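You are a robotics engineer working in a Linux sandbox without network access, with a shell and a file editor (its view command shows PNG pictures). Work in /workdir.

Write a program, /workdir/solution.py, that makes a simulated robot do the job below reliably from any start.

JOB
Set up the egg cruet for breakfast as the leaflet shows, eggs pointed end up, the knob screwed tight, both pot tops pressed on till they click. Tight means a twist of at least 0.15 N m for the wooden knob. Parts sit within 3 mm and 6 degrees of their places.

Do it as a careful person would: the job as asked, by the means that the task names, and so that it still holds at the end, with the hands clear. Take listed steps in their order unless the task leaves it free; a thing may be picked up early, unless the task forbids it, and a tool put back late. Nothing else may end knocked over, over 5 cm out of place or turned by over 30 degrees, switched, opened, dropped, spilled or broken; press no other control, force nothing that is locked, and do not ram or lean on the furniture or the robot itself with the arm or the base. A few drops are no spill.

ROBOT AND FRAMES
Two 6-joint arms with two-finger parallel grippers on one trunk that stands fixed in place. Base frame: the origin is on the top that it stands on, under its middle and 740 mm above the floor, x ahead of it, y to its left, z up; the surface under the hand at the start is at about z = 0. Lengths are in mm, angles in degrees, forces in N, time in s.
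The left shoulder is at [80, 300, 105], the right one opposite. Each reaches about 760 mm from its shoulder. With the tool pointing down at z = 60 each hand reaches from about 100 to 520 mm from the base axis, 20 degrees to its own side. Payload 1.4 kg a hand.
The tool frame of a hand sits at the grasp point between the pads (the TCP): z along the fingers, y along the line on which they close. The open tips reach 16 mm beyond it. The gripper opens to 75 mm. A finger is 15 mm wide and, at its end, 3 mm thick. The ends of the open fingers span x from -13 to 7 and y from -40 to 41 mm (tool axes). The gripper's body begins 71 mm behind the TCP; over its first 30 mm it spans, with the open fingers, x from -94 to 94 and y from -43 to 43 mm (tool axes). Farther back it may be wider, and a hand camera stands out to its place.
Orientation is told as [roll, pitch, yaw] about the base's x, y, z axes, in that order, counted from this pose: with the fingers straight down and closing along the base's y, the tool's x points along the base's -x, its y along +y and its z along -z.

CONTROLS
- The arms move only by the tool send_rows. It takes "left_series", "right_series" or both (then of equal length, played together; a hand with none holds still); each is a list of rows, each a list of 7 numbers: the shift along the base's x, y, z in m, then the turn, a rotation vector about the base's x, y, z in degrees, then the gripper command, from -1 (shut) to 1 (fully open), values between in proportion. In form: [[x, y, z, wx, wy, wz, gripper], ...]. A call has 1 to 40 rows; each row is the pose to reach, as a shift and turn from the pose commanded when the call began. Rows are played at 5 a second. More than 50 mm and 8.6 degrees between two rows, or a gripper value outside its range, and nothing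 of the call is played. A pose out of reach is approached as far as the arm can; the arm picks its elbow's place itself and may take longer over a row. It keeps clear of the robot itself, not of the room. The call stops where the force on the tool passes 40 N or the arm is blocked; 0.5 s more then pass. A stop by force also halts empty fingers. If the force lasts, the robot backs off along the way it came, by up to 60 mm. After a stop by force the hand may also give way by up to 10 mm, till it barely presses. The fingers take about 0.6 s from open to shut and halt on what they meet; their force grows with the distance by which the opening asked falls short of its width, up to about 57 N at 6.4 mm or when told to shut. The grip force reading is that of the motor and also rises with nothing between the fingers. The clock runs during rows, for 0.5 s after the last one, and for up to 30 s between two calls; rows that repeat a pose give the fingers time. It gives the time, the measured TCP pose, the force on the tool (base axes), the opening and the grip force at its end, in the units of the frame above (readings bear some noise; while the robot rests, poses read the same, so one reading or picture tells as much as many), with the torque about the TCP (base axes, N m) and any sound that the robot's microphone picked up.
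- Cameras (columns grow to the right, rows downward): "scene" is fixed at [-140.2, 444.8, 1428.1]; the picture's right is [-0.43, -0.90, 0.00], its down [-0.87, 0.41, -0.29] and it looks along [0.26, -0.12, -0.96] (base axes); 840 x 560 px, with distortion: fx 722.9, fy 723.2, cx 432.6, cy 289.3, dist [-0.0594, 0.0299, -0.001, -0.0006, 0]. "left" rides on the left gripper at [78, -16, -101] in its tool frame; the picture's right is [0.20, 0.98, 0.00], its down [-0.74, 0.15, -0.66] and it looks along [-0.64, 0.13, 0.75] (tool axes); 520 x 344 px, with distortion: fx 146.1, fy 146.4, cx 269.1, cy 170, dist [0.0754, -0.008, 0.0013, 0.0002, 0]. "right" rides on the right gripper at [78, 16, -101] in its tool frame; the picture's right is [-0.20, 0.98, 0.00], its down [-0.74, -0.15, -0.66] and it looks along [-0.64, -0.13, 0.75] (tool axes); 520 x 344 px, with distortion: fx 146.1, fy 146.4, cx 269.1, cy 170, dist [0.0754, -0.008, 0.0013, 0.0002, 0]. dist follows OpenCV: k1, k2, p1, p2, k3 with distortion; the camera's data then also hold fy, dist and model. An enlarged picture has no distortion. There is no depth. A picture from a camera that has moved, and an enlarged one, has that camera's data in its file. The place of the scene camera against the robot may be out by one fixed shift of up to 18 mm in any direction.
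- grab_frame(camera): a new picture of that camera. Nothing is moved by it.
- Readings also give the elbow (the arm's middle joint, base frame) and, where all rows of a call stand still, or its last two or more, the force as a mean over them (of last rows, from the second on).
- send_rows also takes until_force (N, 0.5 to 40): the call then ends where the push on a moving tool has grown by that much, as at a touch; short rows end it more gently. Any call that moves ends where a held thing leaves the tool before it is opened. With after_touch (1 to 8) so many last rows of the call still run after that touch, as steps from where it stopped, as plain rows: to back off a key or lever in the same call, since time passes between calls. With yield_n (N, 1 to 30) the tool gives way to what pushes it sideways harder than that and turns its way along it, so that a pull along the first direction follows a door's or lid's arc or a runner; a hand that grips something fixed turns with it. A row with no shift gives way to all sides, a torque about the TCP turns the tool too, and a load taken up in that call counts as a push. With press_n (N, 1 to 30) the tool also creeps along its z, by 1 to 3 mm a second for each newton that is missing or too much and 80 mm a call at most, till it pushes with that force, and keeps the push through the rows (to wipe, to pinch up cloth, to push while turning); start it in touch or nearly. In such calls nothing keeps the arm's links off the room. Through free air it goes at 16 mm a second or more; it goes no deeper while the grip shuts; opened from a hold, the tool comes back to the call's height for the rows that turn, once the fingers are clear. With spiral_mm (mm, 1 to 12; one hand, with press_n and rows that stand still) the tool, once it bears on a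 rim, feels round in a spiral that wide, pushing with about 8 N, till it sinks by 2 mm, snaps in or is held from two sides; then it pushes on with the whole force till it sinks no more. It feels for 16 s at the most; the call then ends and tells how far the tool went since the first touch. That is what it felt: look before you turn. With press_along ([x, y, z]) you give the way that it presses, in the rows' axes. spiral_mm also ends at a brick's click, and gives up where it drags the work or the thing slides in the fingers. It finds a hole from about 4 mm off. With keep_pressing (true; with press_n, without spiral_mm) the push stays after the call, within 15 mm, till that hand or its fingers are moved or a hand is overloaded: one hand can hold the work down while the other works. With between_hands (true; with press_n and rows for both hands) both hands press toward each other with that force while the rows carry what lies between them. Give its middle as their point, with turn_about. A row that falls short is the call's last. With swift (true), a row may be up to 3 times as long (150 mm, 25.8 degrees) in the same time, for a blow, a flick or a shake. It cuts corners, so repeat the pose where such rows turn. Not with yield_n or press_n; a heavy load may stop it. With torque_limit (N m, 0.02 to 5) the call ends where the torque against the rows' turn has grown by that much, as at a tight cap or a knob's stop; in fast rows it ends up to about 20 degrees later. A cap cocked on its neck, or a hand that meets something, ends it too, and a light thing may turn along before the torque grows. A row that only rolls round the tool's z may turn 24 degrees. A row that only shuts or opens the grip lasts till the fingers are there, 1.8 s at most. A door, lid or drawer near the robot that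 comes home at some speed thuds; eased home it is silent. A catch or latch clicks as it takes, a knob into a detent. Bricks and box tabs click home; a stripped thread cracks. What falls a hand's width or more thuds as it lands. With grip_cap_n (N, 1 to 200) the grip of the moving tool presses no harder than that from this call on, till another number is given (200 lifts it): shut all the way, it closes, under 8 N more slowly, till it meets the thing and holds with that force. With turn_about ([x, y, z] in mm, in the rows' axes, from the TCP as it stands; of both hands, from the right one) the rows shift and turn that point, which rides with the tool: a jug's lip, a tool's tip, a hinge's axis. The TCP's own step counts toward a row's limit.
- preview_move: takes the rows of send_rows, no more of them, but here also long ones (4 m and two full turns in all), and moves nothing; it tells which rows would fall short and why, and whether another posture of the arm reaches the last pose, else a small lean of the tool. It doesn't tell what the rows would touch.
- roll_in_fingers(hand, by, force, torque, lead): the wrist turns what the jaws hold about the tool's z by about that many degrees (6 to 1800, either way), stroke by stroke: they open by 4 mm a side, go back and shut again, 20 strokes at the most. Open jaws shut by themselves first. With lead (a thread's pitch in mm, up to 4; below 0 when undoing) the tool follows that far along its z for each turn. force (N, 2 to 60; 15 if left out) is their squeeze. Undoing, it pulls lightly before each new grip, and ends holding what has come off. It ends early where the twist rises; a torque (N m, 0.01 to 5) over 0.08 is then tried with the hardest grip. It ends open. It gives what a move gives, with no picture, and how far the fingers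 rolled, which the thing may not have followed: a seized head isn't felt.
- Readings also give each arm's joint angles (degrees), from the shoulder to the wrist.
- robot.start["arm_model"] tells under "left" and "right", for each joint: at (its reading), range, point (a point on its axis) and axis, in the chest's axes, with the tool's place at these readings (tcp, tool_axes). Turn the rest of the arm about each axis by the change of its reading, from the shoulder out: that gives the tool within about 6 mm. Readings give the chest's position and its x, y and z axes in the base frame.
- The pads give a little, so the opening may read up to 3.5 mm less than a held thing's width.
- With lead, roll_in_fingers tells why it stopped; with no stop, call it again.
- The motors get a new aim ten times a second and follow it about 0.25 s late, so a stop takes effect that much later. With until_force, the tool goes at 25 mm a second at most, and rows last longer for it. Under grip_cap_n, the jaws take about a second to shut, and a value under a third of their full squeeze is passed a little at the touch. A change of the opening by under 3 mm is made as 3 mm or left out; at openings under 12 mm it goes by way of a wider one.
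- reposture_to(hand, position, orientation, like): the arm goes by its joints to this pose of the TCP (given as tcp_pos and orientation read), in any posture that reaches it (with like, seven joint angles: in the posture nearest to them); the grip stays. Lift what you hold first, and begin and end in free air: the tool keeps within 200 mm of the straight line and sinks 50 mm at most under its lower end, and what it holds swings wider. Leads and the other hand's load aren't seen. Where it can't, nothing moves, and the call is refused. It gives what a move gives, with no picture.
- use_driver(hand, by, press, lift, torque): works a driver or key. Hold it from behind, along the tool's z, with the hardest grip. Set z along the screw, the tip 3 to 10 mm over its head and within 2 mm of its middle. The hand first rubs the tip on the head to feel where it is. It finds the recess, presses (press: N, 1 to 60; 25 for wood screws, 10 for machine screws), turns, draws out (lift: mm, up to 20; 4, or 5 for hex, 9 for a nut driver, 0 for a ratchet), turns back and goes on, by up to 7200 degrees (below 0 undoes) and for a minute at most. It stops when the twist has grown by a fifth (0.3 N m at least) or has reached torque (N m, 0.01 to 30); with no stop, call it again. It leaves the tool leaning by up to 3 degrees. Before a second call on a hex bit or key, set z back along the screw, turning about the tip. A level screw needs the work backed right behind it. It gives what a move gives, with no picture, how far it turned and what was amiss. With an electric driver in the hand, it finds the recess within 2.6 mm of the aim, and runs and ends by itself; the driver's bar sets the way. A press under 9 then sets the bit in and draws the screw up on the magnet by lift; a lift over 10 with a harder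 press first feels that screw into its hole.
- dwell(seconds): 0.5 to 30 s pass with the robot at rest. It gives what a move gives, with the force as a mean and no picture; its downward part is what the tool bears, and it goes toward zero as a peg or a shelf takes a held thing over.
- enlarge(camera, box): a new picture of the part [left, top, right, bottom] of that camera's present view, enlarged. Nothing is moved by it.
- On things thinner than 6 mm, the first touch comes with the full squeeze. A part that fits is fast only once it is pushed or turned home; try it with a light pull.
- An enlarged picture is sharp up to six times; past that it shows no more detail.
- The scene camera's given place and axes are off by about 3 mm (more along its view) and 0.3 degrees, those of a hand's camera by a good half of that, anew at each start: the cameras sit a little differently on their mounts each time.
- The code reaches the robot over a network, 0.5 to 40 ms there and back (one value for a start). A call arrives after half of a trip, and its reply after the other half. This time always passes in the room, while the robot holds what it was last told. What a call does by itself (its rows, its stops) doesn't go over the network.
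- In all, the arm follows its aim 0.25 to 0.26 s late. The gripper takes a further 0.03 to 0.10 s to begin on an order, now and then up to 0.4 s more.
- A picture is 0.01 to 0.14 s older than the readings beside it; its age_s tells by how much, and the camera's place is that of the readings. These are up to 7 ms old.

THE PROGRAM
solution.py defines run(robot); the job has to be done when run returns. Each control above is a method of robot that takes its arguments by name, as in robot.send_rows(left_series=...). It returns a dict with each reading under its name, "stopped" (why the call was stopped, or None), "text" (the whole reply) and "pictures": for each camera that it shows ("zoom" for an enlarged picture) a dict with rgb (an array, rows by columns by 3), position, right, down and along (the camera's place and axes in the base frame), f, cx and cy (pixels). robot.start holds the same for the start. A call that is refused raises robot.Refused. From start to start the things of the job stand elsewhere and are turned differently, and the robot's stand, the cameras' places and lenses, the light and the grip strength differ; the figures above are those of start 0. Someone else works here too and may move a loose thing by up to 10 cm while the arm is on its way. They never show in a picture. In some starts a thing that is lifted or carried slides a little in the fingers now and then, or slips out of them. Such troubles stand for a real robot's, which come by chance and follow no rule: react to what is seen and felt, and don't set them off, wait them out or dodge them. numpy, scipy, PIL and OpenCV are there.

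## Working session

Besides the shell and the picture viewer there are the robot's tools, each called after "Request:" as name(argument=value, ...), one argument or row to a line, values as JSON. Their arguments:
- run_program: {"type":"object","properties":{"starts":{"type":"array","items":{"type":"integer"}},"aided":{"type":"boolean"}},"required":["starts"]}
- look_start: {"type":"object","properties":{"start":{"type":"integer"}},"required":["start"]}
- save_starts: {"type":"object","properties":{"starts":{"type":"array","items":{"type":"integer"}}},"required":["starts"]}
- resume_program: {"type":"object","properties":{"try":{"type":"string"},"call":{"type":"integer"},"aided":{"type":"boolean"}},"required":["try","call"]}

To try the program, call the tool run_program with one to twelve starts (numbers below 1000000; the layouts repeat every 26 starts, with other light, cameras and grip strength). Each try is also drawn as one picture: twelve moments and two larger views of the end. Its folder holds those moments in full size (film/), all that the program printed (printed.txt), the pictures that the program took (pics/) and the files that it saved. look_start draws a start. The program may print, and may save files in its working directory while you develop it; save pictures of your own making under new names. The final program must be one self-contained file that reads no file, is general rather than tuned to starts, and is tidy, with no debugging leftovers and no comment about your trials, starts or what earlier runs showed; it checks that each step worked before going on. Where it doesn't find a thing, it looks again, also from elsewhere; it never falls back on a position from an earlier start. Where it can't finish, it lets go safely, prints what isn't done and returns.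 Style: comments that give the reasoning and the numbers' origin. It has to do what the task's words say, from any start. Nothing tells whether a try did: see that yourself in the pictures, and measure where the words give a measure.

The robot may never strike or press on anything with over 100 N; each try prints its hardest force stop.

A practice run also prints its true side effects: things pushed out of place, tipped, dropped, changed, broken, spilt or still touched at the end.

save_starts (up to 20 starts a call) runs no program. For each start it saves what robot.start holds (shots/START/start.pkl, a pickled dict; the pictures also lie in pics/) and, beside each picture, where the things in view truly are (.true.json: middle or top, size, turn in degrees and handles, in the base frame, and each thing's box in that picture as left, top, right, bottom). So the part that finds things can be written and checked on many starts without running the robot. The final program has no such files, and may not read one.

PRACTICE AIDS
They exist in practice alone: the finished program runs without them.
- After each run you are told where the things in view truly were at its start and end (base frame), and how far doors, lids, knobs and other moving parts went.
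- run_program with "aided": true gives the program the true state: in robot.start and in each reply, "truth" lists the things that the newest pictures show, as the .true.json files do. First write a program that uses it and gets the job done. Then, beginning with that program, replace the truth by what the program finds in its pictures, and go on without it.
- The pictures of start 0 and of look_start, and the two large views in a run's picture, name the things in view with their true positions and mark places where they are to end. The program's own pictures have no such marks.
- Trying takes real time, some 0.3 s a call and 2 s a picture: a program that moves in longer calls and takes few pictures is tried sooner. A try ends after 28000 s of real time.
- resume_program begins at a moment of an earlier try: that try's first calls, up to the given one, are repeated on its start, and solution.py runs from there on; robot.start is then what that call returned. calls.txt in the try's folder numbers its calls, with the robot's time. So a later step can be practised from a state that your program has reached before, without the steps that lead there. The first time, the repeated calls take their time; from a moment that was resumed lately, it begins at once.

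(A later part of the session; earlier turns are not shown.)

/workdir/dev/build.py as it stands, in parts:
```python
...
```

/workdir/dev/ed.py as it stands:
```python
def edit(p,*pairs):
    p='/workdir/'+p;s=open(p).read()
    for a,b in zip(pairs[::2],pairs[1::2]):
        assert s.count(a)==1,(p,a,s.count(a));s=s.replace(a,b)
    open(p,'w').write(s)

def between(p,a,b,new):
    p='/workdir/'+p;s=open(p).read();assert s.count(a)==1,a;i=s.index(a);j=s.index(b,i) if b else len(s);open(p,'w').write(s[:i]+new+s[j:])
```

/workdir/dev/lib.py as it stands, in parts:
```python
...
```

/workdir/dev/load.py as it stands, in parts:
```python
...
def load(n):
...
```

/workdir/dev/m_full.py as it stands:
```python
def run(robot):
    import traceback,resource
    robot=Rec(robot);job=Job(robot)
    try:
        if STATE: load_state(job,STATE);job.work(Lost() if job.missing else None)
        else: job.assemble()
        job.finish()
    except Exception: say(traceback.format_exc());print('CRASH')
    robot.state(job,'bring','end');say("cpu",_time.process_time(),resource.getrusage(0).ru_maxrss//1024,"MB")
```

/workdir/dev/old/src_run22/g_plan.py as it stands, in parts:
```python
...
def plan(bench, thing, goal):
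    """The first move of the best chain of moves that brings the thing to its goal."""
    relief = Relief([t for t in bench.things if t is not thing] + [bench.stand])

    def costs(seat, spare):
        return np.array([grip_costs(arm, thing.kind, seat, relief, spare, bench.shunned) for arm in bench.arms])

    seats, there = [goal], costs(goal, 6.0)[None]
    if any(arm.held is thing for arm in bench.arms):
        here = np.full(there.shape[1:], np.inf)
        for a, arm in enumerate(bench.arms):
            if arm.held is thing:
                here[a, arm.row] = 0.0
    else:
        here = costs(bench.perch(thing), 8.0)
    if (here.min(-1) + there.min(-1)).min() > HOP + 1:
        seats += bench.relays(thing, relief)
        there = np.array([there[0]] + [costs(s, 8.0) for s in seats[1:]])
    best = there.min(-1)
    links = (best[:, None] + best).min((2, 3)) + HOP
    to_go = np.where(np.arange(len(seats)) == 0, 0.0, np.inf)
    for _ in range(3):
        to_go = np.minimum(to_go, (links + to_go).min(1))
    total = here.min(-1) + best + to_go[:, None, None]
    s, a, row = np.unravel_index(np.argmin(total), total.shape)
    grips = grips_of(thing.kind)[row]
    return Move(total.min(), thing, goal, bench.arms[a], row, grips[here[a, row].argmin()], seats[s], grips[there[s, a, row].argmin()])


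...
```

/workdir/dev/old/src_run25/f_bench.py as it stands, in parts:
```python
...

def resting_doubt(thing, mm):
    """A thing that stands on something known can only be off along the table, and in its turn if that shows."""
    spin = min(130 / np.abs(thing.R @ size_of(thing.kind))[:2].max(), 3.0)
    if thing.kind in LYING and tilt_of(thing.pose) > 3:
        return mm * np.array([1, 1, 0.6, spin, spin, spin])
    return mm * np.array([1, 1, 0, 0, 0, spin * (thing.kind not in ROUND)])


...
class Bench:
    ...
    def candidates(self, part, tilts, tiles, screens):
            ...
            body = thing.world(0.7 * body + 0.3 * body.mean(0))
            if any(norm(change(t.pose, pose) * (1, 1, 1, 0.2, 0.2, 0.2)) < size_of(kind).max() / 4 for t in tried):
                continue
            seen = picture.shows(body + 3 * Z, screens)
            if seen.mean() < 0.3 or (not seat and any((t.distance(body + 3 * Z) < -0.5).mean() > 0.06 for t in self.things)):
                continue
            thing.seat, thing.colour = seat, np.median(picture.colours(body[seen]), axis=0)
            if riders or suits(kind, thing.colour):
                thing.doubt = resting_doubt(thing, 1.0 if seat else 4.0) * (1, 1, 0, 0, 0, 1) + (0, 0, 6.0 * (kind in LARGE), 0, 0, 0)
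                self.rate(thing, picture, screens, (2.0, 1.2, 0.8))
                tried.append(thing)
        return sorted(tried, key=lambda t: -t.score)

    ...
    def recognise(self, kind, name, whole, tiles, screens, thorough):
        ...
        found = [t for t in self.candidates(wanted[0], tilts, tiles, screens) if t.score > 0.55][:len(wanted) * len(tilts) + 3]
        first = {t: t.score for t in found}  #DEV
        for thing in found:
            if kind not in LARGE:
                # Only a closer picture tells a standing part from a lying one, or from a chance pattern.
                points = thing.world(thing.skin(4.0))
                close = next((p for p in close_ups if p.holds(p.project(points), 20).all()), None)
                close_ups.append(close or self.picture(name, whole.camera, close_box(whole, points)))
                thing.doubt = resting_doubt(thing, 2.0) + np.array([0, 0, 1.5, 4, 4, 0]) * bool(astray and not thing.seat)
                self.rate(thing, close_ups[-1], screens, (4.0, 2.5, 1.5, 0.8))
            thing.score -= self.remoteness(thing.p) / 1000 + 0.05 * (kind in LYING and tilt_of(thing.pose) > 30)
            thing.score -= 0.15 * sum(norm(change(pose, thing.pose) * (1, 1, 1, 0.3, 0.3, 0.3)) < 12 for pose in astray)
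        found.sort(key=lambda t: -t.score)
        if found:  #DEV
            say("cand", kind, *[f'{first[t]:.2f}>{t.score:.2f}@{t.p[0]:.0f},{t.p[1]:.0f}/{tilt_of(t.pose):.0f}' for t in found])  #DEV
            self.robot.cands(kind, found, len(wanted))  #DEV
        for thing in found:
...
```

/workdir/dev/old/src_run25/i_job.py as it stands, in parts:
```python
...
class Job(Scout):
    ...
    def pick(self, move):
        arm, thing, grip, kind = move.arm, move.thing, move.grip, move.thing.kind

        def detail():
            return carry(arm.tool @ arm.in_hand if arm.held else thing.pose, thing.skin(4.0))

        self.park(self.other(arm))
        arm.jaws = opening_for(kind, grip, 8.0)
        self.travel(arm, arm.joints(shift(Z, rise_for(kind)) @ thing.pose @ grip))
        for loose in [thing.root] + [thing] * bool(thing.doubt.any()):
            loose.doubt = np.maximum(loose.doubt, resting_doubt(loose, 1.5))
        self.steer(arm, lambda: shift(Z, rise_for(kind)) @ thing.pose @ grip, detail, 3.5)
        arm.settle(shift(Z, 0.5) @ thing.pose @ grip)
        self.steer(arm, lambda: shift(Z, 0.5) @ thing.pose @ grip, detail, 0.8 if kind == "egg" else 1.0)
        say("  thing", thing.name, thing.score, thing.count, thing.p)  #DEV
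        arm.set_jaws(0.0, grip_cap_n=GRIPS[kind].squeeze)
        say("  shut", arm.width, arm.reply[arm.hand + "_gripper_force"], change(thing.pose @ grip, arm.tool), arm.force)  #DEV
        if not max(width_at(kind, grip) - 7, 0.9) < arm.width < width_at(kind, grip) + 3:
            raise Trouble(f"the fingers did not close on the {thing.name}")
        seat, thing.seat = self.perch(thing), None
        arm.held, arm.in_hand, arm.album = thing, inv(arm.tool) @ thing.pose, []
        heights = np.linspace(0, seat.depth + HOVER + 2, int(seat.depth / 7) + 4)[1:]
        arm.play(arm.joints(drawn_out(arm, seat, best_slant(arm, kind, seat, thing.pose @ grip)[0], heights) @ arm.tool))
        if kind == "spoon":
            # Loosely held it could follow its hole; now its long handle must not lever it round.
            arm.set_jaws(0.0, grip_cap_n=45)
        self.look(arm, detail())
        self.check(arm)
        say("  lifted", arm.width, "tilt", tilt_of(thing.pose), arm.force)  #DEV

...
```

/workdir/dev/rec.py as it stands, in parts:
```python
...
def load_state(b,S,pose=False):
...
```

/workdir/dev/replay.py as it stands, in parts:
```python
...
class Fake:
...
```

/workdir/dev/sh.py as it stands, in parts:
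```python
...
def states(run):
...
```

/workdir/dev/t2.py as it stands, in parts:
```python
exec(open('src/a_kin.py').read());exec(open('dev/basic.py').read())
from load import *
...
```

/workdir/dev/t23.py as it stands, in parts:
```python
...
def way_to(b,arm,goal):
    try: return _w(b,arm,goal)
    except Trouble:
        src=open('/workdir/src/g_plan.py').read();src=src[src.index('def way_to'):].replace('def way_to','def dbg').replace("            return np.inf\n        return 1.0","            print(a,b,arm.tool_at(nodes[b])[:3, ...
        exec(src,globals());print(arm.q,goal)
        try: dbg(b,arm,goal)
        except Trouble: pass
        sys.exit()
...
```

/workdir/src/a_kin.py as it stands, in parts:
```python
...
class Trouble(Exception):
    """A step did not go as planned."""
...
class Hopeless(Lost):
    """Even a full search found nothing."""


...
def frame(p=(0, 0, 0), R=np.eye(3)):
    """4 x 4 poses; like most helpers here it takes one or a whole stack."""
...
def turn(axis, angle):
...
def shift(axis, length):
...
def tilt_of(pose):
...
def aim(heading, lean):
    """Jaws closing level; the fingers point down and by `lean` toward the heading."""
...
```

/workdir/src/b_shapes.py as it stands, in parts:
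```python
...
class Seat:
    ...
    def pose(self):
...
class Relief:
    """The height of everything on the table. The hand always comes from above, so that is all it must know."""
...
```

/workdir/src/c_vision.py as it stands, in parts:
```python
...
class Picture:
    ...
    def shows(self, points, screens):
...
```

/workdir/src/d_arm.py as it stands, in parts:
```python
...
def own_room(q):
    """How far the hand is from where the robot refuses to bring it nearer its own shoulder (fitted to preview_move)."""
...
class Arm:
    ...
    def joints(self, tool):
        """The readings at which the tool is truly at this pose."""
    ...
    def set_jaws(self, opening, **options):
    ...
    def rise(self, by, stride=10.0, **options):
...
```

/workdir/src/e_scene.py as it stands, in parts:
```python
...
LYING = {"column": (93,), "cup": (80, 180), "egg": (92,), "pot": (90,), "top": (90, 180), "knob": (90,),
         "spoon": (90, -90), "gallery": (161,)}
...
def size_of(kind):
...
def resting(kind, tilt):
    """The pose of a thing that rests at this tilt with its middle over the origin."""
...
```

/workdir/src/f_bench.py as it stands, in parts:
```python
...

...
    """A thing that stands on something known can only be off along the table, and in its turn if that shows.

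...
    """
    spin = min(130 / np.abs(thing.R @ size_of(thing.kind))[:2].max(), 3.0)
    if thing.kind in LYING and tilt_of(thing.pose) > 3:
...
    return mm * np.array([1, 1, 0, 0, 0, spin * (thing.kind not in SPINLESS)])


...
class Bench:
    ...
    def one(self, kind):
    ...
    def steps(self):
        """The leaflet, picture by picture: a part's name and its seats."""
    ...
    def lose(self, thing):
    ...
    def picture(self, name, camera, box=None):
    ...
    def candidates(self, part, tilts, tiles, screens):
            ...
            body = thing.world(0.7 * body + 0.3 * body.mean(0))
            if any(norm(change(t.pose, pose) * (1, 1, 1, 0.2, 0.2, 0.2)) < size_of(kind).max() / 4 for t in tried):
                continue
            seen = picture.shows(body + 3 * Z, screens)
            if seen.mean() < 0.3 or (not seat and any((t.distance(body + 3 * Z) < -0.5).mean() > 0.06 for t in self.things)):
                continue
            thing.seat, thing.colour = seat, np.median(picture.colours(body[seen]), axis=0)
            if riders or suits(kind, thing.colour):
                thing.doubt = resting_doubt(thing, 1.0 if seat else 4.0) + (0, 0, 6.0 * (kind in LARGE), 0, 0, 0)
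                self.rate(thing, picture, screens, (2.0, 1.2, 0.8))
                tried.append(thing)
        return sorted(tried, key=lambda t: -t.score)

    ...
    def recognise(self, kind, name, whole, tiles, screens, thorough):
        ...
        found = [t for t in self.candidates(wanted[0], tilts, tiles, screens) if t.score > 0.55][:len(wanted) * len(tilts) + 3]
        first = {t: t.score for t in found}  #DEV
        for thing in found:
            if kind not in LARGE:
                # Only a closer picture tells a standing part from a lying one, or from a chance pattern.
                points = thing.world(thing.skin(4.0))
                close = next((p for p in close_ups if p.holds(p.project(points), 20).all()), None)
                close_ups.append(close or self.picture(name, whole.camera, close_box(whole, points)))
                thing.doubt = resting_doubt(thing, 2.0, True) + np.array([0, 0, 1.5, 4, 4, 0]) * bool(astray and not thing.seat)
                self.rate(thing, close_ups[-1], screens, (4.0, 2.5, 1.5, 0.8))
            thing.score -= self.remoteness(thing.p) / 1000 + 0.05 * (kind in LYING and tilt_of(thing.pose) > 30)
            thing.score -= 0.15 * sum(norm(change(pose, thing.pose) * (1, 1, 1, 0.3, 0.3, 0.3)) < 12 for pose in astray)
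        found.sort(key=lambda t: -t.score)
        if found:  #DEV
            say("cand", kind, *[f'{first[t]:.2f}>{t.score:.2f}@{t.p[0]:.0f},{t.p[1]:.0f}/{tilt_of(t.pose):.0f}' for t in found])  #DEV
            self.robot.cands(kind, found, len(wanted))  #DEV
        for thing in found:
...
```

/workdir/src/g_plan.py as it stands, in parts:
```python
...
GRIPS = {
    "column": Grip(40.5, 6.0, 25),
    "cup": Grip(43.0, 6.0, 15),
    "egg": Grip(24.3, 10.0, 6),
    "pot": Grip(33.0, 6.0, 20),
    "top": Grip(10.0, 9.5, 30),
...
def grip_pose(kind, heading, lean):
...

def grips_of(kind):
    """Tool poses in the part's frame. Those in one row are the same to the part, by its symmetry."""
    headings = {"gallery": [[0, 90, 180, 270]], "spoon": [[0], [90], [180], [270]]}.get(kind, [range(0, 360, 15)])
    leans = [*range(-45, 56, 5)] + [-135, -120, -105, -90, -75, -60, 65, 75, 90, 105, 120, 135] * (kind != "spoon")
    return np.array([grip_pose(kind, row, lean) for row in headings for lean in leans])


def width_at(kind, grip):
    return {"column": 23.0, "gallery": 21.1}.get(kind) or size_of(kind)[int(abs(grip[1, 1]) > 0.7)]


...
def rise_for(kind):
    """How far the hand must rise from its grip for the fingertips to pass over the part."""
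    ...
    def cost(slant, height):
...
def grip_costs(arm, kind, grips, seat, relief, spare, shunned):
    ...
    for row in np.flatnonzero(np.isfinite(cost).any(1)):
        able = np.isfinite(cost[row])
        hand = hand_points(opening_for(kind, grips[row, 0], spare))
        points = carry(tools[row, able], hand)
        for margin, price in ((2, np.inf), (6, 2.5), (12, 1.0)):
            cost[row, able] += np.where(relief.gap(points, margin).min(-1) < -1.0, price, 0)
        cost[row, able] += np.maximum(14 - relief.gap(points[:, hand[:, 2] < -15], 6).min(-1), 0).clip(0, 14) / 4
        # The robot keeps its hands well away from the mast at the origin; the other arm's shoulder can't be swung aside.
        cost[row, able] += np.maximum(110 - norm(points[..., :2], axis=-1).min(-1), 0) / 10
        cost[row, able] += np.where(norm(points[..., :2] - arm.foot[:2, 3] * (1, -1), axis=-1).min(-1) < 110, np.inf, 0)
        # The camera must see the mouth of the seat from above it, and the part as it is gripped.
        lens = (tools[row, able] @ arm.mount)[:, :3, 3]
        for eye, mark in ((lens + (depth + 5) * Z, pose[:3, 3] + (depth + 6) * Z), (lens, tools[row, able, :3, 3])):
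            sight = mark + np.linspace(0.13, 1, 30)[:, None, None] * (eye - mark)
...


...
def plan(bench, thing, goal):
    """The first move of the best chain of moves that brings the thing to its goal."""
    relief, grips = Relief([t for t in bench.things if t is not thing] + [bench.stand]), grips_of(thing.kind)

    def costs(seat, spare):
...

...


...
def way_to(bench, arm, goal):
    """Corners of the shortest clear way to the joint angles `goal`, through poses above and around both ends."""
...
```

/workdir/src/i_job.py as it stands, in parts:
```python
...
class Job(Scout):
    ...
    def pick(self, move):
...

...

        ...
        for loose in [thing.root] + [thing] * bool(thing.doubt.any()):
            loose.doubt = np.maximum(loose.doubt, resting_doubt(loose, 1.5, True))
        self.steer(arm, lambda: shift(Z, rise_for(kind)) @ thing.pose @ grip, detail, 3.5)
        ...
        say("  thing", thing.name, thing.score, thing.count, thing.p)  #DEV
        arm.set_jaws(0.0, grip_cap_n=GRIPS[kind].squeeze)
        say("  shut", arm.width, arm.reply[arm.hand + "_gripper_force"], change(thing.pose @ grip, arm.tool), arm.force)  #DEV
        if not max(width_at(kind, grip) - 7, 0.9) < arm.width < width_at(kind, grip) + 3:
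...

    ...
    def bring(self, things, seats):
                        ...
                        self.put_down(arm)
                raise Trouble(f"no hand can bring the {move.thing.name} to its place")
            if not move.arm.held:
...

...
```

View /workdir/dev/v/a.png

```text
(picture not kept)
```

```bash
cd /workdir && export OMP_NUM_THREADS=1 && grep -h "cand knob" runs/02[2-5]_*/say.txt | cut -c1-60 | awk '{print $4}' | grep -E "/(8|9)[0-9]" | tr '\n' ' '; grep -n "resting_doubt" src/*.py | cut -c1-170; cat > /tmp/e.py <<'EOF'
exec(open('dev/ed.py').read())
edit('src/f_bench.py','''def resting_doubt(thing, mm):
    """A thing that stands on something known can only be off along the table, and in its turn if that shows."""
    spin = min(130 / np.abs(thing.R @ size_of(thing.kind))[:2].max(), 3.0)
    if thing.kind in LYING and tilt_of(thing.pose) > 3:
        return mm * np.array([1, 1, 0.6, spin, spin, spin])
''','''def resting_doubt(thing, mm, close=False):
    """A thing that stands on something known can only be off along the table, and in its turn if that shows.

    Just how a fallen part lies can only be told from a `close` picture.
    """
    spin = min(130 / np.abs(thing.R @ size_of(thing.kind))[:2].max(), 3.0)
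    if thing.kind in LYING and tilt_of(thing.pose) > 3:
        return mm * np.array([1, 1, 0.6 * close, spin * close, spin * close, spin])
''','resting_doubt(thing, 1.0 if seat else 4.0) * (1, 1, 0, 0, 0, 1) +','resting_doubt(thing, 1.0 if seat else 4.0) +',
'thing.doubt = resting_doubt(thing, 2.0) +','thing.doubt = resting_doubt(thing, 2.0, True) +')
edit('src/i_job.py','resting_doubt(loose, 1.5))','resting_doubt(loose, 1.5, True))')
EOF
python /tmp/e.py; cat > dev/t33.py <<'EOF'
exec(open('/workdir/dev/replay.py').read())
L,P=load('25_51');S=states('25_51')
s=[x for x in S if x[1]=='bring' and x[2]==('knob',)][0]
job=Job(Fake(L,s[0]));load_state(job,s[3],True);k=job.one('knob')
goal=dict(job.steps())['knob'][0]
for p,yaw in [((45,-134,0),115),((48,-128,0),115),((45,-141,0),110)]+[((45,-134,0),y) for y in range(0,360,40)]:
    k.pose=frame(p)@turn(Z,float(yaw))@resting('knob',90)
    m=plan(job,k,goal);q=m.arm.joints(k.pose@m.grip)
    try: w=len(way_to(job,m.arm,m.arm.joints(shift(Z,rise_for('knob'))@k.pose@m.grip)))
    except Trouble: w='NOWAY'
    print(p,yaw,round(m.cost,1),m.arm.hand,q.round(),own_room(q).round(),'lean',round(np.degrees(np.arctan2(-m.grip[2,0],-m.grip[2,2]))),m.seat.pose[:3,3].round(),tilt_of(m.seat.pose).round(),w)
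EOF
python dev/t33.py
```

```text
1.08@215,-95/90 1.01@95,-66/90 0.52@431,14/90 0.61@432,263/90 0.73@385,383/90 0.43@400,-166/90 0.42@195,610/90 0.53@470,-204/90 0.38@396,-131/90 0.44@344,616/90 0.46@198,-185/90 0.42@194,612/90 0.42@61,-413/90 0.56@454,14/90 0.45@202,-180/90 0.50@463,-168/90 0.48@221,614/90 0.35@348,556/90 0.65@386,385/90 0.42@222,-192/90 0.37@194,612/90 0.49@428,-182/90 0.46@195,611/90 0.38@459,-175/90 0.51@434,245/90 0.61@463,20/90 0.56@439,210/90 0.43@218,613/90 1.02@154,-206/90 0.54@43,-224/90 0.56@356,-130/90 0.31@314,594/90 1.08>1.19@98,-70/90 1.02>1.19@45,-141/92 1.06>1.20@71,-451/87 0.93>1.10@242,-185/90 1.10>1.21@65,-447/87 0.88>1.12@245,-198/90 1.00>1.17@227,-212/90 1.19>1.21@254,-227/92 1.01>1.15@52,-150/92 1.07>1.15@92,-73/90 src/f_bench.py:17:def resting_doubt(thing, mm):
src/f_bench.py:200:                thing.doubt = resting_doubt(thing, 1.0 if seat else 4.0) * (1, 1, 0, 0, 0, 1) + (0, 0, 6.0 * (kind in LARGE), 0, 0, 0)
src/f_bench.py:229:                thing.doubt = resting_doubt(thing, 2.0) + np.array([0, 0, 1.5, 4, 4, 0]) * bool(astray and not thing.seat)
src/f_bench.py:261:        part.known, part.seat, part.colour, part.doubt = True, found.seat, found.colour, resting_doubt(part, 2.5)
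src/f_bench.py:268:                spoon.known, spoon.seat, spoon.pose, spoon.doubt = True, hole, hole.pose, resting_doubt(spoon, 1.0)
src/f_bench.py:287:                thing.doubt, thing.parent = resting_doubt(thing, 10.0), thing.seat and thing.root
src/f_bench.py:290:                thing.doubt = resting_doubt(thing, 1.5)
src/f_bench.py:341:            thing.doubt = np.minimum(thing.doubt, np.maximum(2 * np.sqrt(np.diag(thing.covariance)), resting_doubt(thing, 0.5)))
src/f_bench.py:359:        double = Thing(thing.kind, thing.pose, resting_doubt(thing, 0.7 if placed else 4.0))
src/i_job.py:67:            loose.doubt = np.maximum(loose.doubt, resting_doubt(loose, 1.5))
src/i_job.py:209:        thing.doubt = resting_doubt(thing, 1.0)
(45, -134, 0) 115 inf left [-101.  101.   88. -154.   24.  153.] 7.0 lean -45 [347. 146. 113.] 0.0 NOWAY
(48, -128, 0) 115 21.9 right [ 89. -20. 144.  44.   5.  27.] 13.0 lean 105 [ 180. -132.   17.] 90.0 3
(45, -141, 0) 110 inf left [-100.  101.   89. -152.   20.  158.] 7.0 lean -45 [347. 146. 113.] 0.0 NOWAY
(45, -134, 0) 0 5.1 right [ 57.   0. 138.  57.  19. -53.] 51.0 lean 65 [347. 146. 113.] 0.0 3
(45, -134, 0) 40 6.7 right [ 71.  14. 123.  66.  11. -26.] 65.0 lean 65 [347. 146. 113.] 0.0 3
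(45, -134, 0) 80 inf left [ -91.  100.   94. -152.   -6. -174.] 5.0 lean -45 [347. 146. 113.] 0.0 NOWAY
(45, -134, 0) 120 27.5 right [ 90. -21. 145.  45.   6.  31.] 15.0 lean 105 [ 180. -132.   17.] 90.0 3
(45, -134, 0) 160 11.7 right [103. -12. 139.  54.  -1.  59.] 56.0 lean 90 [347. 146. 113.] 0.0 3
(45, -134, 0) 200 5.8 right [135.  -1. 146.  53. -33.  62.] 36.0 lean 55 [347. 146. 113.] 0.0 3
(45, -134, 0) 240 21.2 right [ 85.  -9. 137.  53.  -1. -23.] 17.0 lean -90 [216.  66.  13.] 90.0 3
(45, -134, 0) 280 inf left [-91. 119.  13. 181.  -8.  -8.] 150.0 lean -45 [347. 146. 113.] 0.0 NOWAY
(45, -134, 0) 320 11.5 right [ 50. -24. 156.  50.  24. -88.] 11.0 lean 65 [347. 146. 113.] 0.0 3
```

```bash
cd /workdir && export OMP_NUM_THREADS=1 && cat > /tmp/e.py <<'EOF'
exec(open('dev/ed.py').read())
edit('src/g_plan.py','''    return np.array([grip_pose(kind, row, lean) for row in headings for lean in leans])
''','''    grips = [grip_pose(kind, row, lean) for row in headings for lean in leans]
    if kind in ("knob", "pot"):
        # Lying in a tight corner, these can also be taken by their two ends.
        grips += [shift(Z, size_of(kind)[2] / 2) @ aim(np.array(headings[0], float), 90.0) @ turn(Z, roll) @ frame((1.0, 0, -8.0))
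                  for roll in (90.0, -90.0)]
    return np.array(grips)
''','size_of(kind)[int(abs(grip[1, 1]) > 0.7)]','size_of(kind)[np.abs(grip[:3, 1]).argmax()]')
EOF
python /tmp/e.py; python dev/t33.py
```

```text
(45, -134, 0) 115 15.2 right [ 91. -20. 144.  51. -15. -63.] 47.0 lean 66 [ 312. -234.   17.] 90.0 3
(48, -128, 0) 115 15.6 right [ 90. -19. 143.  51. -15. -62.] 53.0 lean 66 [ 312. -234.   17.] 90.0 3
(45, -141, 0) 110 14.5 right [ 91. -22. 145.  53. -16. -69.] 39.0 lean 66 [ 312. -234.   17.] 90.0 3
(45, -134, 0) 0 5.1 right [ 57.   0. 138.  57.  19. -53.] 51.0 lean 65 [347. 146. 113.] 0.0 3
(45, -134, 0) 40 6.7 right [ 71.  14. 123.  66.  11. -26.] 65.0 lean 65 [347. 146. 113.] 0.0 3
(45, -134, 0) 80 15.6 right [ 76. -18. 144.  56.  -1. -84.] 37.0 lean 66 [ 312. -234.   17.] 90.0 2
(45, -134, 0) 120 15.3 right [ 91. -21. 144.  50. -15. -58.] 48.0 lean 66 [ 312. -234.   17.] 90.0 3
(45, -134, 0) 160 11.7 right [103. -12. 139.  54.  -1.  59.] 56.0 lean 90 [347. 146. 113.] 0.0 3
(45, -134, 0) 200 5.8 right [135.  -1. 146.  53. -33.  62.] 36.0 lean 55 [347. 146. 113.] 0.0 3
(45, -134, 0) 240 17.3 right [ 75. -24. 148.  50.  28.  76.] 39.0 lean 66 [ 312. -234.   17.] 90.0 3
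(45, -134, 0) 280 14.9 left [-92.  34.  81.  58. -17. -77.] 276.0 lean 66 [ 174. -120.   17.] 90.0 3
(45, -134, 0) 320 11.5 right [ 50. -24. 156.  50.  24. -88.] 11.0 lean 65 [347. 146. 113.] 0.0 3
```

```bash
cd /workdir && for d in runs/0[12]*; do [ -f $d/say.txt ] && awk -v d=$(basename $d) '/MOVE/{m=$1" "$3" "$4} /left the tool|slipped out|has slid/{print d, "move",m,"->",substr($0,1,90)}' $d/say.txt; done | cut -c1-170; ls runs | tr '\n' ' '
```

```text
022_start8 move 1194 spoon left -> 1266   !! left stopped in row 8 (left hand): the held thing left the tool; the commanded p
022_start8 move 1194 spoon left -> 1266 TROUBLE the left hand was stopped on its way: stopped in row 8 (left hand): the held 
023_start11 move 148 cup left -> 163   !! left stopped in row 6 (left hand): the held thing left the tool; the commanded po
023_start11 move 148 cup left -> 163 TROUBLE the left hand was stopped on its way: stopped in row 6 (left hand): the held t
025_start29 move 44 column left -> 58 TROUBLE the column has slid in the fingers
025_start33 move 920 spoon left -> 939   !! left stopped in row 2 (left hand): the held thing left the tool; the commanded po
025_start33 move 941 spoon left -> 954   !! left stopped in row 2 (left hand): the held thing left the tool; the commanded po
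025_start53 move 478 egg left -> 492   !! left stopped in row 10 (left hand): the held thing left the tool; the commanded p
025_start53 move 478 egg left -> 492 TROUBLE the egg has slipped out
002_start1 004_start15 005_start16 006_start17 006_start5 006_start7 006_start8 007_start16 008_start16 008_start42 008_start68 009_start16 010_start6 010_start8 011_start0 011_start1 011_start10 011_start14 011_start16 011_start17 011_start20 011_start4 011_start5 011_start6 011_start7 011_start8 012_start16 013_start16 014_start10 014_start16 015_start10 016_start16 017_start16 018_start16 019_start16 020_start16 021_start27 021_start8 022_start0 022_start16 022_start27 022_start8 023_start11 023_start6 023_start8 024_start1 024_start12 024_start13 024_start18 024_start19 024_start25 024_start4 024_start6 024_start7 024_start8 025_start28 025_start29 025_start30 025_start31 025_start32 025_start33 025_start35 025_start36 025_start51 025_start53 
```

```bash
cd /workdir && export OMP_NUM_THREADS=1; awk '$1>=1236 && $1<=1270' runs/022_start8/say.txt | cut -c1-130 | tail -22; echo; awk '$1>=157 && $1<=166' runs/023_start11/say.txt | cut -c1-150; echo; awk '$1>=52 && $1<=62' runs/025_start29/say.txt | cut -c1-150;echo;  awk '$1>=486 && $1<=500' runs/025_start53/say.txt | cut -c1-150; grep -c SLID runs/025_*/say.txt
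```

```text
1244 look left 0.75  cam [ 0.73 -3.5  -0.77 -0.59 -0.13 -0.04]
1244   held 0.60 slid [-0.58  1.6   0.02 -0.87 -0.07  0.35] 22.2
1251 cand base 0.62@424,701/0 0.52@298,699/0 0.47@221,699/0
1251 cand egg 0.36@207,575/0
1251 cand column 0.22@46,641/0
1251 cand pot 0.27@83,371/0 0.26@-35,561/0
1251 cand top 0.46@203,603/0 0.28@334,588/0 0.22@167,573/0 0.20@123,573/0
1251 cand knob 0.42@195,610/90 0.39@203,594/0 0.38@347,616/90
1251 travel left 2 [ 55. -14.  96.  73.   0.  -0.]
1252 travel right 2 [  5. -12. 103.  83.  14.  64.]
1255 look right 0.69  cam [-1.96 -0.98  2.14 -0.37 -0.62  0.07] spoon0.27/13
1262 cand base 0.42@300,-145/0 0.40@265,-95/0 0.31@506,-388/0
1262 cand egg 0.38@454,-203/0 0.38@209,-208/0 0.20@352,-101/0 0.11@345,-114/0
1262 cand pot 0.42@493,-159/0 0.33@508,-409/0
1262 cand top 0.49@517,-409/0 0.44@459,-409/0 0.40@392,-420/0 0.38@451,-421/0
1262 cand knob 0.53@470,-204/90 0.51@428,-178/90 0.39@222,-201/90
1262 travel right 2 [-55. -14.  96.  73.  -0.   0.]
1264 travel left 2 [-45.  12.  78.  83. -14. -64.]
1266   !! left stopped in row 8 (left hand): the held thing left the tool; the commanded pose is now the measured one None 0.0 [ 0
1266 TROUBLE the left hand was stopped on its way: stopped in row 8 (left hand): the held thing left the tool; the commanded pose 
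1266 travel left 2 [ 45. -14.  96.  73.  -0.  -0.]
1268 travel right 2 [-125.  -14.   96.   73.    0.   -0.]

158 look left 0.58  cam [-0.39 -0.45  0.03 -0.09  0.06 -0.11] pepper0.26/20 spoon0.26/20
158   steer [-0.97 -0.    0.56 -0.22  0.21 -0.02]
158   thing cup 0.61 550.0 [249.58 309.03   4.  ]
159   shut 48.5 11.4 [-1.28 -0.18 -0.13 -0.16  0.29 -0.32] [-0.8  0.5  0.3]
162 look left 0.55  cam [-0.09  0.38 -0.05 -0.01 -0.01  0.1 ] cup0.34/59 spoon0.23/20 spoon0.34/18 spoon0.23/18 spoon0.33/19 nest0.34/30
162   held 0.33 0.68  [ 0.2  -1.01  0.07  0.21  0.43 -0.  ] 48.5
162   lifted 48.5 tilt 0.96 [-0.2  1.6 -2.3]
162 travel left 4 [-33.  26.  80.  57.   2.  10.]
163   !! left stopped in row 6 (left hand): the held thing left the tool; the commanded pose is now the measured one None 28.3 [ 1.  -0.5  0.7]
163 TROUBLE the left hand was stopped on its way: stopped in row 6 (left hand): the held thing left the tool; the commanded pose is now the measured o
164 MOVE cup left 0.61 [247. 308.  12.] to [420.  61.  14.] lean 15 yaw 0 
164 travel left 3 [-33.  27.  79.  60.  -9. -35.]

52   shut 20.1 21.4 [-0.38  0.22 -0.04  0.02 -0.25  0.24] [ 1.1 -0.8  1.3]
55 look left 0.64  cam [-0.15 -0.21 -0.33 -0.02  0.21 -0.09] spoon0.30/15 spoon0.29/26 spoon0.27/29
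55   held 0.59 0.61  [ 0.1   0.02  0.11  0.05  0.38 -0.  ] 20.1
55   lifted 20.1 tilt 1.88 [-0.2  0.  -2.4]
55 travel left 3 [-53.  21.  60.  58. -10. -22.]
58 look left 0.56  cam [-0.55  2.31 -1.38  0.25 -0.11 -0.1 ] spoon0.33/41
58   held 0.06 0.25 SLID [11.46 -3.45 -4.29  4.    3.15  0.08] 16.2
58 TROUBLE the column has slid in the fingers
58 travel left 2 [-72.   5. 102.  62.   1.  -3.]
61   sink 85.25 88.35 [-0.3 -1.4 -0.1] 

487 look left 0.73  cam [ 0.23  0.05 -0.21  0.17  0.09  0.12]
487   steer [-0.23  0.08 -1.33 -0.14  0.16  0.28]
487   thing egg 0.69 217.0 [341.68 502.2    4.  ]
488   shut 40.3 6.1 [-0.73 -0.46 -2.95 -0.12  0.3   0.  ] [0.  0.2 1.5]
491 look left 0.72  cam [-0.28 -0.41  0.01 -0.1   0.01  0.06]
491   held 0.49 0.70  [-0.15  0.34  0.04 -0.02  0.05 -0.  ] 40.3
491   lifted 40.3 tilt 0.85 [-0.1  0.3 -2. ]
491 travel left 3 [-10.  12.  75.  68.  -5. -12.]
492   !! left stopped in row 10 (left hand): the held thing left the tool; the commanded pose is now the measured one None 17.3 [3.5 1.  2.2]
492 TROUBLE the egg has slipped out
492 LOST egg [425.43 390.62 108.03] 0.7 148.0
495 look left 0.64  cam [ 0.12 -2.04 -1.12  0.3   0.3  -0.42] silver0.30/15
499 cand egg 1.40>1.37@389,449/0 0.94>0.78@404,470/83 0.69>0.38@370,445/93
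499 MOVE egg left 3.5 [390. 449.   4.] to [422. 166.  40.] lean 15 yaw 30 
499 travel left 2 [25. 15. 96. 55.  0.  0.]
runs/025_start28/say.txt:6
runs/025_start29/say.txt:4
runs/025_start30/say.txt:2
runs/025_start31/say.txt:1
runs/025_start32/say.txt:3
runs/025_start33/say.txt:1
runs/025_start35/say.txt:0
runs/025_start36/say.txt:0
runs/025_start51/say.txt:0
runs/025_start53/say.txt:3
```

```bash
cd /workdir && export OMP_NUM_THREADS=1 && python - <<'EOF'
exec(open('/workdir/dev/lib.py').read())
for run,key,ns in (('25_53','boiled',(487,491,495,497,499,505)),('23_11','cup',(158,162,166,170,175,180,190))):
    L,P=load(run)
    for n in ns:
        T=[t for k in (0,1) for t in L[n-k][3].get('truth') or [] if key in t['name']]
        print(run,n,sorted({(*t['centre'],t['tilt']) for t in T}))
L,P=load('25_53');print(L[492][3]['text'][:400]);print(np.array(L[492][2]['left_series'])[:11,:3]*1000)
L,P=load('23_11');print(L[163][3]['text'][:400]);print(np.array(L[163][2]['left_series'])[:7,:3]*1000)
EOF
grep "MOVE egg" runs/025_start53/say.txt | cut -c1-80; awk '$1>=166 && $1<=215' runs/023_start11/say.txt | grep -E "MOVE|cand cup|LOST" | cut -c1-110; rm -f dev/v/a.png; python dev/sh.py 25_53 3 1 W 491 495 505
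```

```text
25_53 487 [(322.0, 270.0, 67.0, 0), (335.0, 507.0, 32.0, 0), (335.0, 592.0, 32.0, 0), (419.0, 267.0, 67.0, 0)]
25_53 491 [(322.0, 270.0, 67.0, 0), (334.0, 506.0, 50.0, 1), (335.0, 592.0, 32.0, 0), (419.0, 267.0, 67.0, 0)]
25_53 495 [(322.0, 270.0, 67.0, 0), (335.0, 592.0, 32.0, 0), (383.0, 454.0, 32.0, 0), (419.0, 267.0, 67.0, 0)]
25_53 497 [(322.0, 270.0, 67.0, 0), (335.0, 592.0, 32.0, 0), (383.0, 454.0, 32.0, 0), (419.0, 267.0, 67.0, 0)]
25_53 499 [(322.0, 270.0, 67.0, 0), (335.0, 592.0, 32.0, 0), (383.0, 454.0, 32.0, 0), (419.0, 267.0, 67.0, 0)]
25_53 505 [(322.0, 270.0, 67.0, 0), (335.0, 592.0, 32.0, 0), (383.0, 454.0, 32.0, 0), (419.0, 267.0, 67.0, 0)]
23_11 158 [(240.0, 322.0, 27.0, 0), (320.0, 59.0, 37.0, 0), (399.0, 169.0, 37.0, 0)]
23_11 162 [(238.0, 321.0, 35.0, 0), (320.0, 59.0, 37.0, 0), (399.0, 169.0, 37.0, 0)]
23_11 166 [(239.0, 310.0, 27.0, 0), (320.0, 59.0, 37.0, 0), (399.0, 169.0, 37.0, 0)]
23_11 170 [(239.0, 310.0, 27.0, 0), (320.0, 59.0, 37.0, 0), (399.0, 169.0, 37.0, 0)]
23_11 175 [(239.0, 310.0, 27.0, 0), (320.0, 59.0, 37.0, 0), (399.0, 169.0, 37.0, 0)]
23_11 180 [(239.0, 310.0, 27.0, 0), (320.0, 59.0, 37.0, 0), (399.0, 169.0, 37.0, 0)]
23_11 190 [(239.0, 310.0, 27.0, 0), (320.0, 59.0, 37.0, 0), (399.0, 169.0, 37.0, 0)]
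t: 601.1
left_tcp_pos: [410.8, 390.7, 135.2]
left_orientation: [-0.2, -18.3, 10.8]
left_force: [3.5, 1.0, 2.2]
left_wrist_torque: [-0.03, 0.03, -0.06]
left_width: 17.3
left_gripper_force: 0.0
left_joint angles: [-14.7, 12.4, 0.0, 88.1, 61.2, 88.6, -3.7]
left_elbow: [133.8, 319.2, 363.0]
right_tcp_pos: [204.2, -504.7, 218.6]
right_orientation: [-0.1, -24.9, -54.9]
right_force: [-0.4, 0.2, 0.1]
righ
[[   0.16    0.06    6.21]
 [   0.12   -0.09   19.66]
 [  10.53   -9.64   30.85]
 [  24.06  -23.17   38.75]
 [  36.65  -37.61   46.68]
 [  48.2   -52.82   54.59]
 [  58.73  -68.78   62.51]
 [  68.19  -85.41   70.45]
 [  76.54 -102.62   78.37]
 [  83.76 -120.31   86.29]
 [  89.83 -138.45   94.2 ]]
t: 248.1
left_tcp_pos: [240.8, 323.1, 154.2]
left_orientation: [0.7, -16.0, -33.1]
left_force: [1.0, -0.5, 0.7]
left_wrist_torque: [0.0, 0.03, 0.04]
left_width: 28.3
left_gripper_force: 0.1
left_joint angles: [-7.5, -23.4, 0.0, 115.5, 75.2, 80.3, -39.4]
left_elbow: [-24.1, 289.3, 347.0]
right_tcp_pos: [206.1, -506.3, 219.8]
right_orientation: [0.1, -25.1, -54.9]
right_force: [-0.2, -0.5, 0.0]
righ
[[  1.11   0.14   6.08]
 [  3.02   0.38  19.33]
 [  4.67   0.55  39.87]
 [  4.72   0.5   60.47]
 [  3.16   0.23  81.01]
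 [ -0.01  -0.27 101.36]
 [ 12.74  -6.65 113.11]]
408 MOVE egg left 3.57 [437. 589.   4.] to [330. 267.  40.] lean 15 yaw 45 
446 MOVE egg left 3.65 [437. 503.   4.] to [425. 262.  40.] lean 15 yaw 30 
478 MOVE egg left 3.5 [341. 504.   4.] to [422. 166.  40.] lean 15 yaw 45 
499 MOVE egg left 3.5 [390. 449.   4.] to [422. 166.  40.] lean 15 yaw 30 
533 MOVE egg left 3.5 [341. 587.   4.] to [325. 171.  40.] lean 15 yaw 45 
168 LOST cup [416.67  61.59  39.79] 0.12 325.0
189 cand cup 1.22@248,297/0 0.61@254,261/80 0.47@260,312/180 0.46@252,292/180 0.37@292,310/80 0.30@216,308/80
189 MOVE cup left 1.05 [ 69. 457.   0.] to [422.  61.  14.] lean 15 yaw 45 
```

View /workdir/dev/v/a.png

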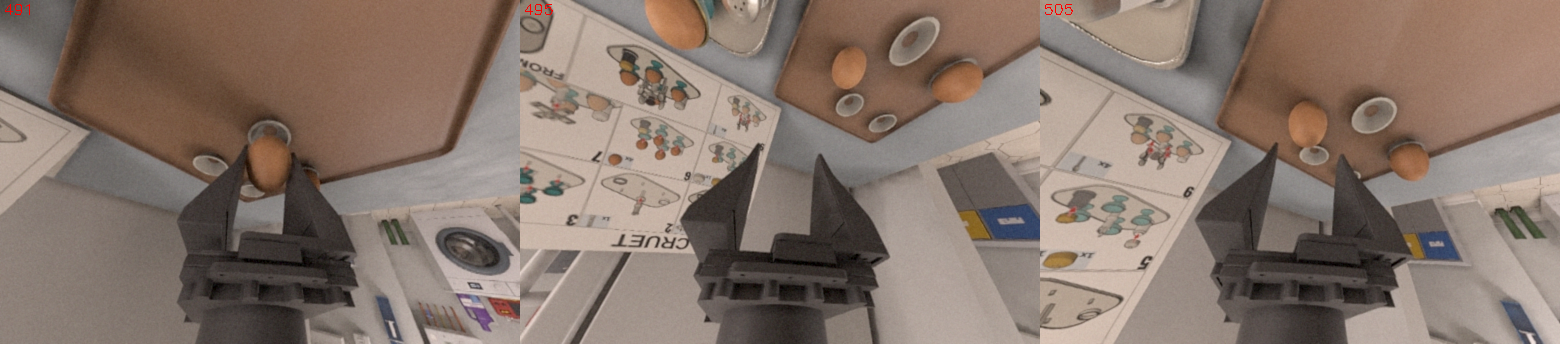

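```bash
cd /workdir && export OMP_NUM_THREADS=1 && cat > /tmp/e.py <<'EOF'
exec(open('dev/ed.py').read())
edit('src/g_plan.py','def grips_of(kind):','def grips_of(kind, lying):',
'''    if kind in ("knob", "pot"):
        # Lying in a tight corner, these can also be taken by their two ends.''','''    if lying and kind == "spoon":
        # It lies so flat that the lower corner of the 9 mm fingertips may pass its middle by only 2.5 mm.
        grips += [grip_pose(kind, [heading], lean) @ shift(Z, (2.5 - 4.5 * abs(np.cos(np.radians(lean)))) - 11.0)
                  for heading in (0, 180) for lean in (-105, -90, -75, -60, 60, 75, 90, 105)]
    if lying and kind in ("knob", "pot"):
        # In a tight corner, these can also be taken by their two ends.''',
'''    relief, grips = Relief([t for t in bench.things if t is not thing] + [bench.stand]), grips_of(thing.kind)
''','''    relief = Relief([t for t in bench.things if t is not thing] + [bench.stand])
    grips = grips_of(thing.kind, tilt_of(thing.pose) > 30)
''',
'''        cost[row, able] += np.maximum(110 - norm(points[..., :2], axis=-1).min(-1), 0) / 10
''','''        cost[row, able] += np.maximum(110 - norm(points[..., :2], axis=-1).min(-1), 0) / 10
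        cost[row, able] += np.maximum(100 - norm(np.linspace(arm.foot[:2, 3], pose[:2, 3], 20), axis=1).min(), 0) / 5
''')
edit('src/i_job.py','''        arm.set_jaws(0.0, grip_cap_n=GRIPS[kind].squeeze)
''','''        if kind == "spoon" and tilt_of(thing.pose) > 80:
            arm.rise(-4.0)  # till the fingertips touch what it lies on
        arm.set_jaws(0.0, grip_cap_n=GRIPS[kind].squeeze)
''','''                raise Trouble(f"no hand can bring the {move.thing.name} to its place")''',
'''                # Perhaps it does not lie as it seemed to.
                self.lose(move.thing)
                raise Hopeless(f"no hand can bring the {move.thing.name} to its place")''')
edit('src/a_kin.py','"""Even a full search found nothing."""','"""Even a full search found no part, or no way to take it."""')
EOF
python /tmp/e.py; python dev/t33.py | head -3; python dev/build.py m_full.py
```

```text
(45, -134, 0) 115 15.2 right [ 91. -20. 144.  51. -15. -63.] 47.0 lean 66 [ 312. -234.   17.] 90.0 3
(48, -128, 0) 115 15.6 right [ 90. -19. 143.  51. -15. -62.] 53.0 lean 66 [ 312. -234.   17.] 90.0 3
(45, -141, 0) 110 14.5 right [ 91. -22. 145.  53. -16. -69.] 39.0 lean 66 [ 312. -234.   17.] 90.0 3
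2061 lines
```

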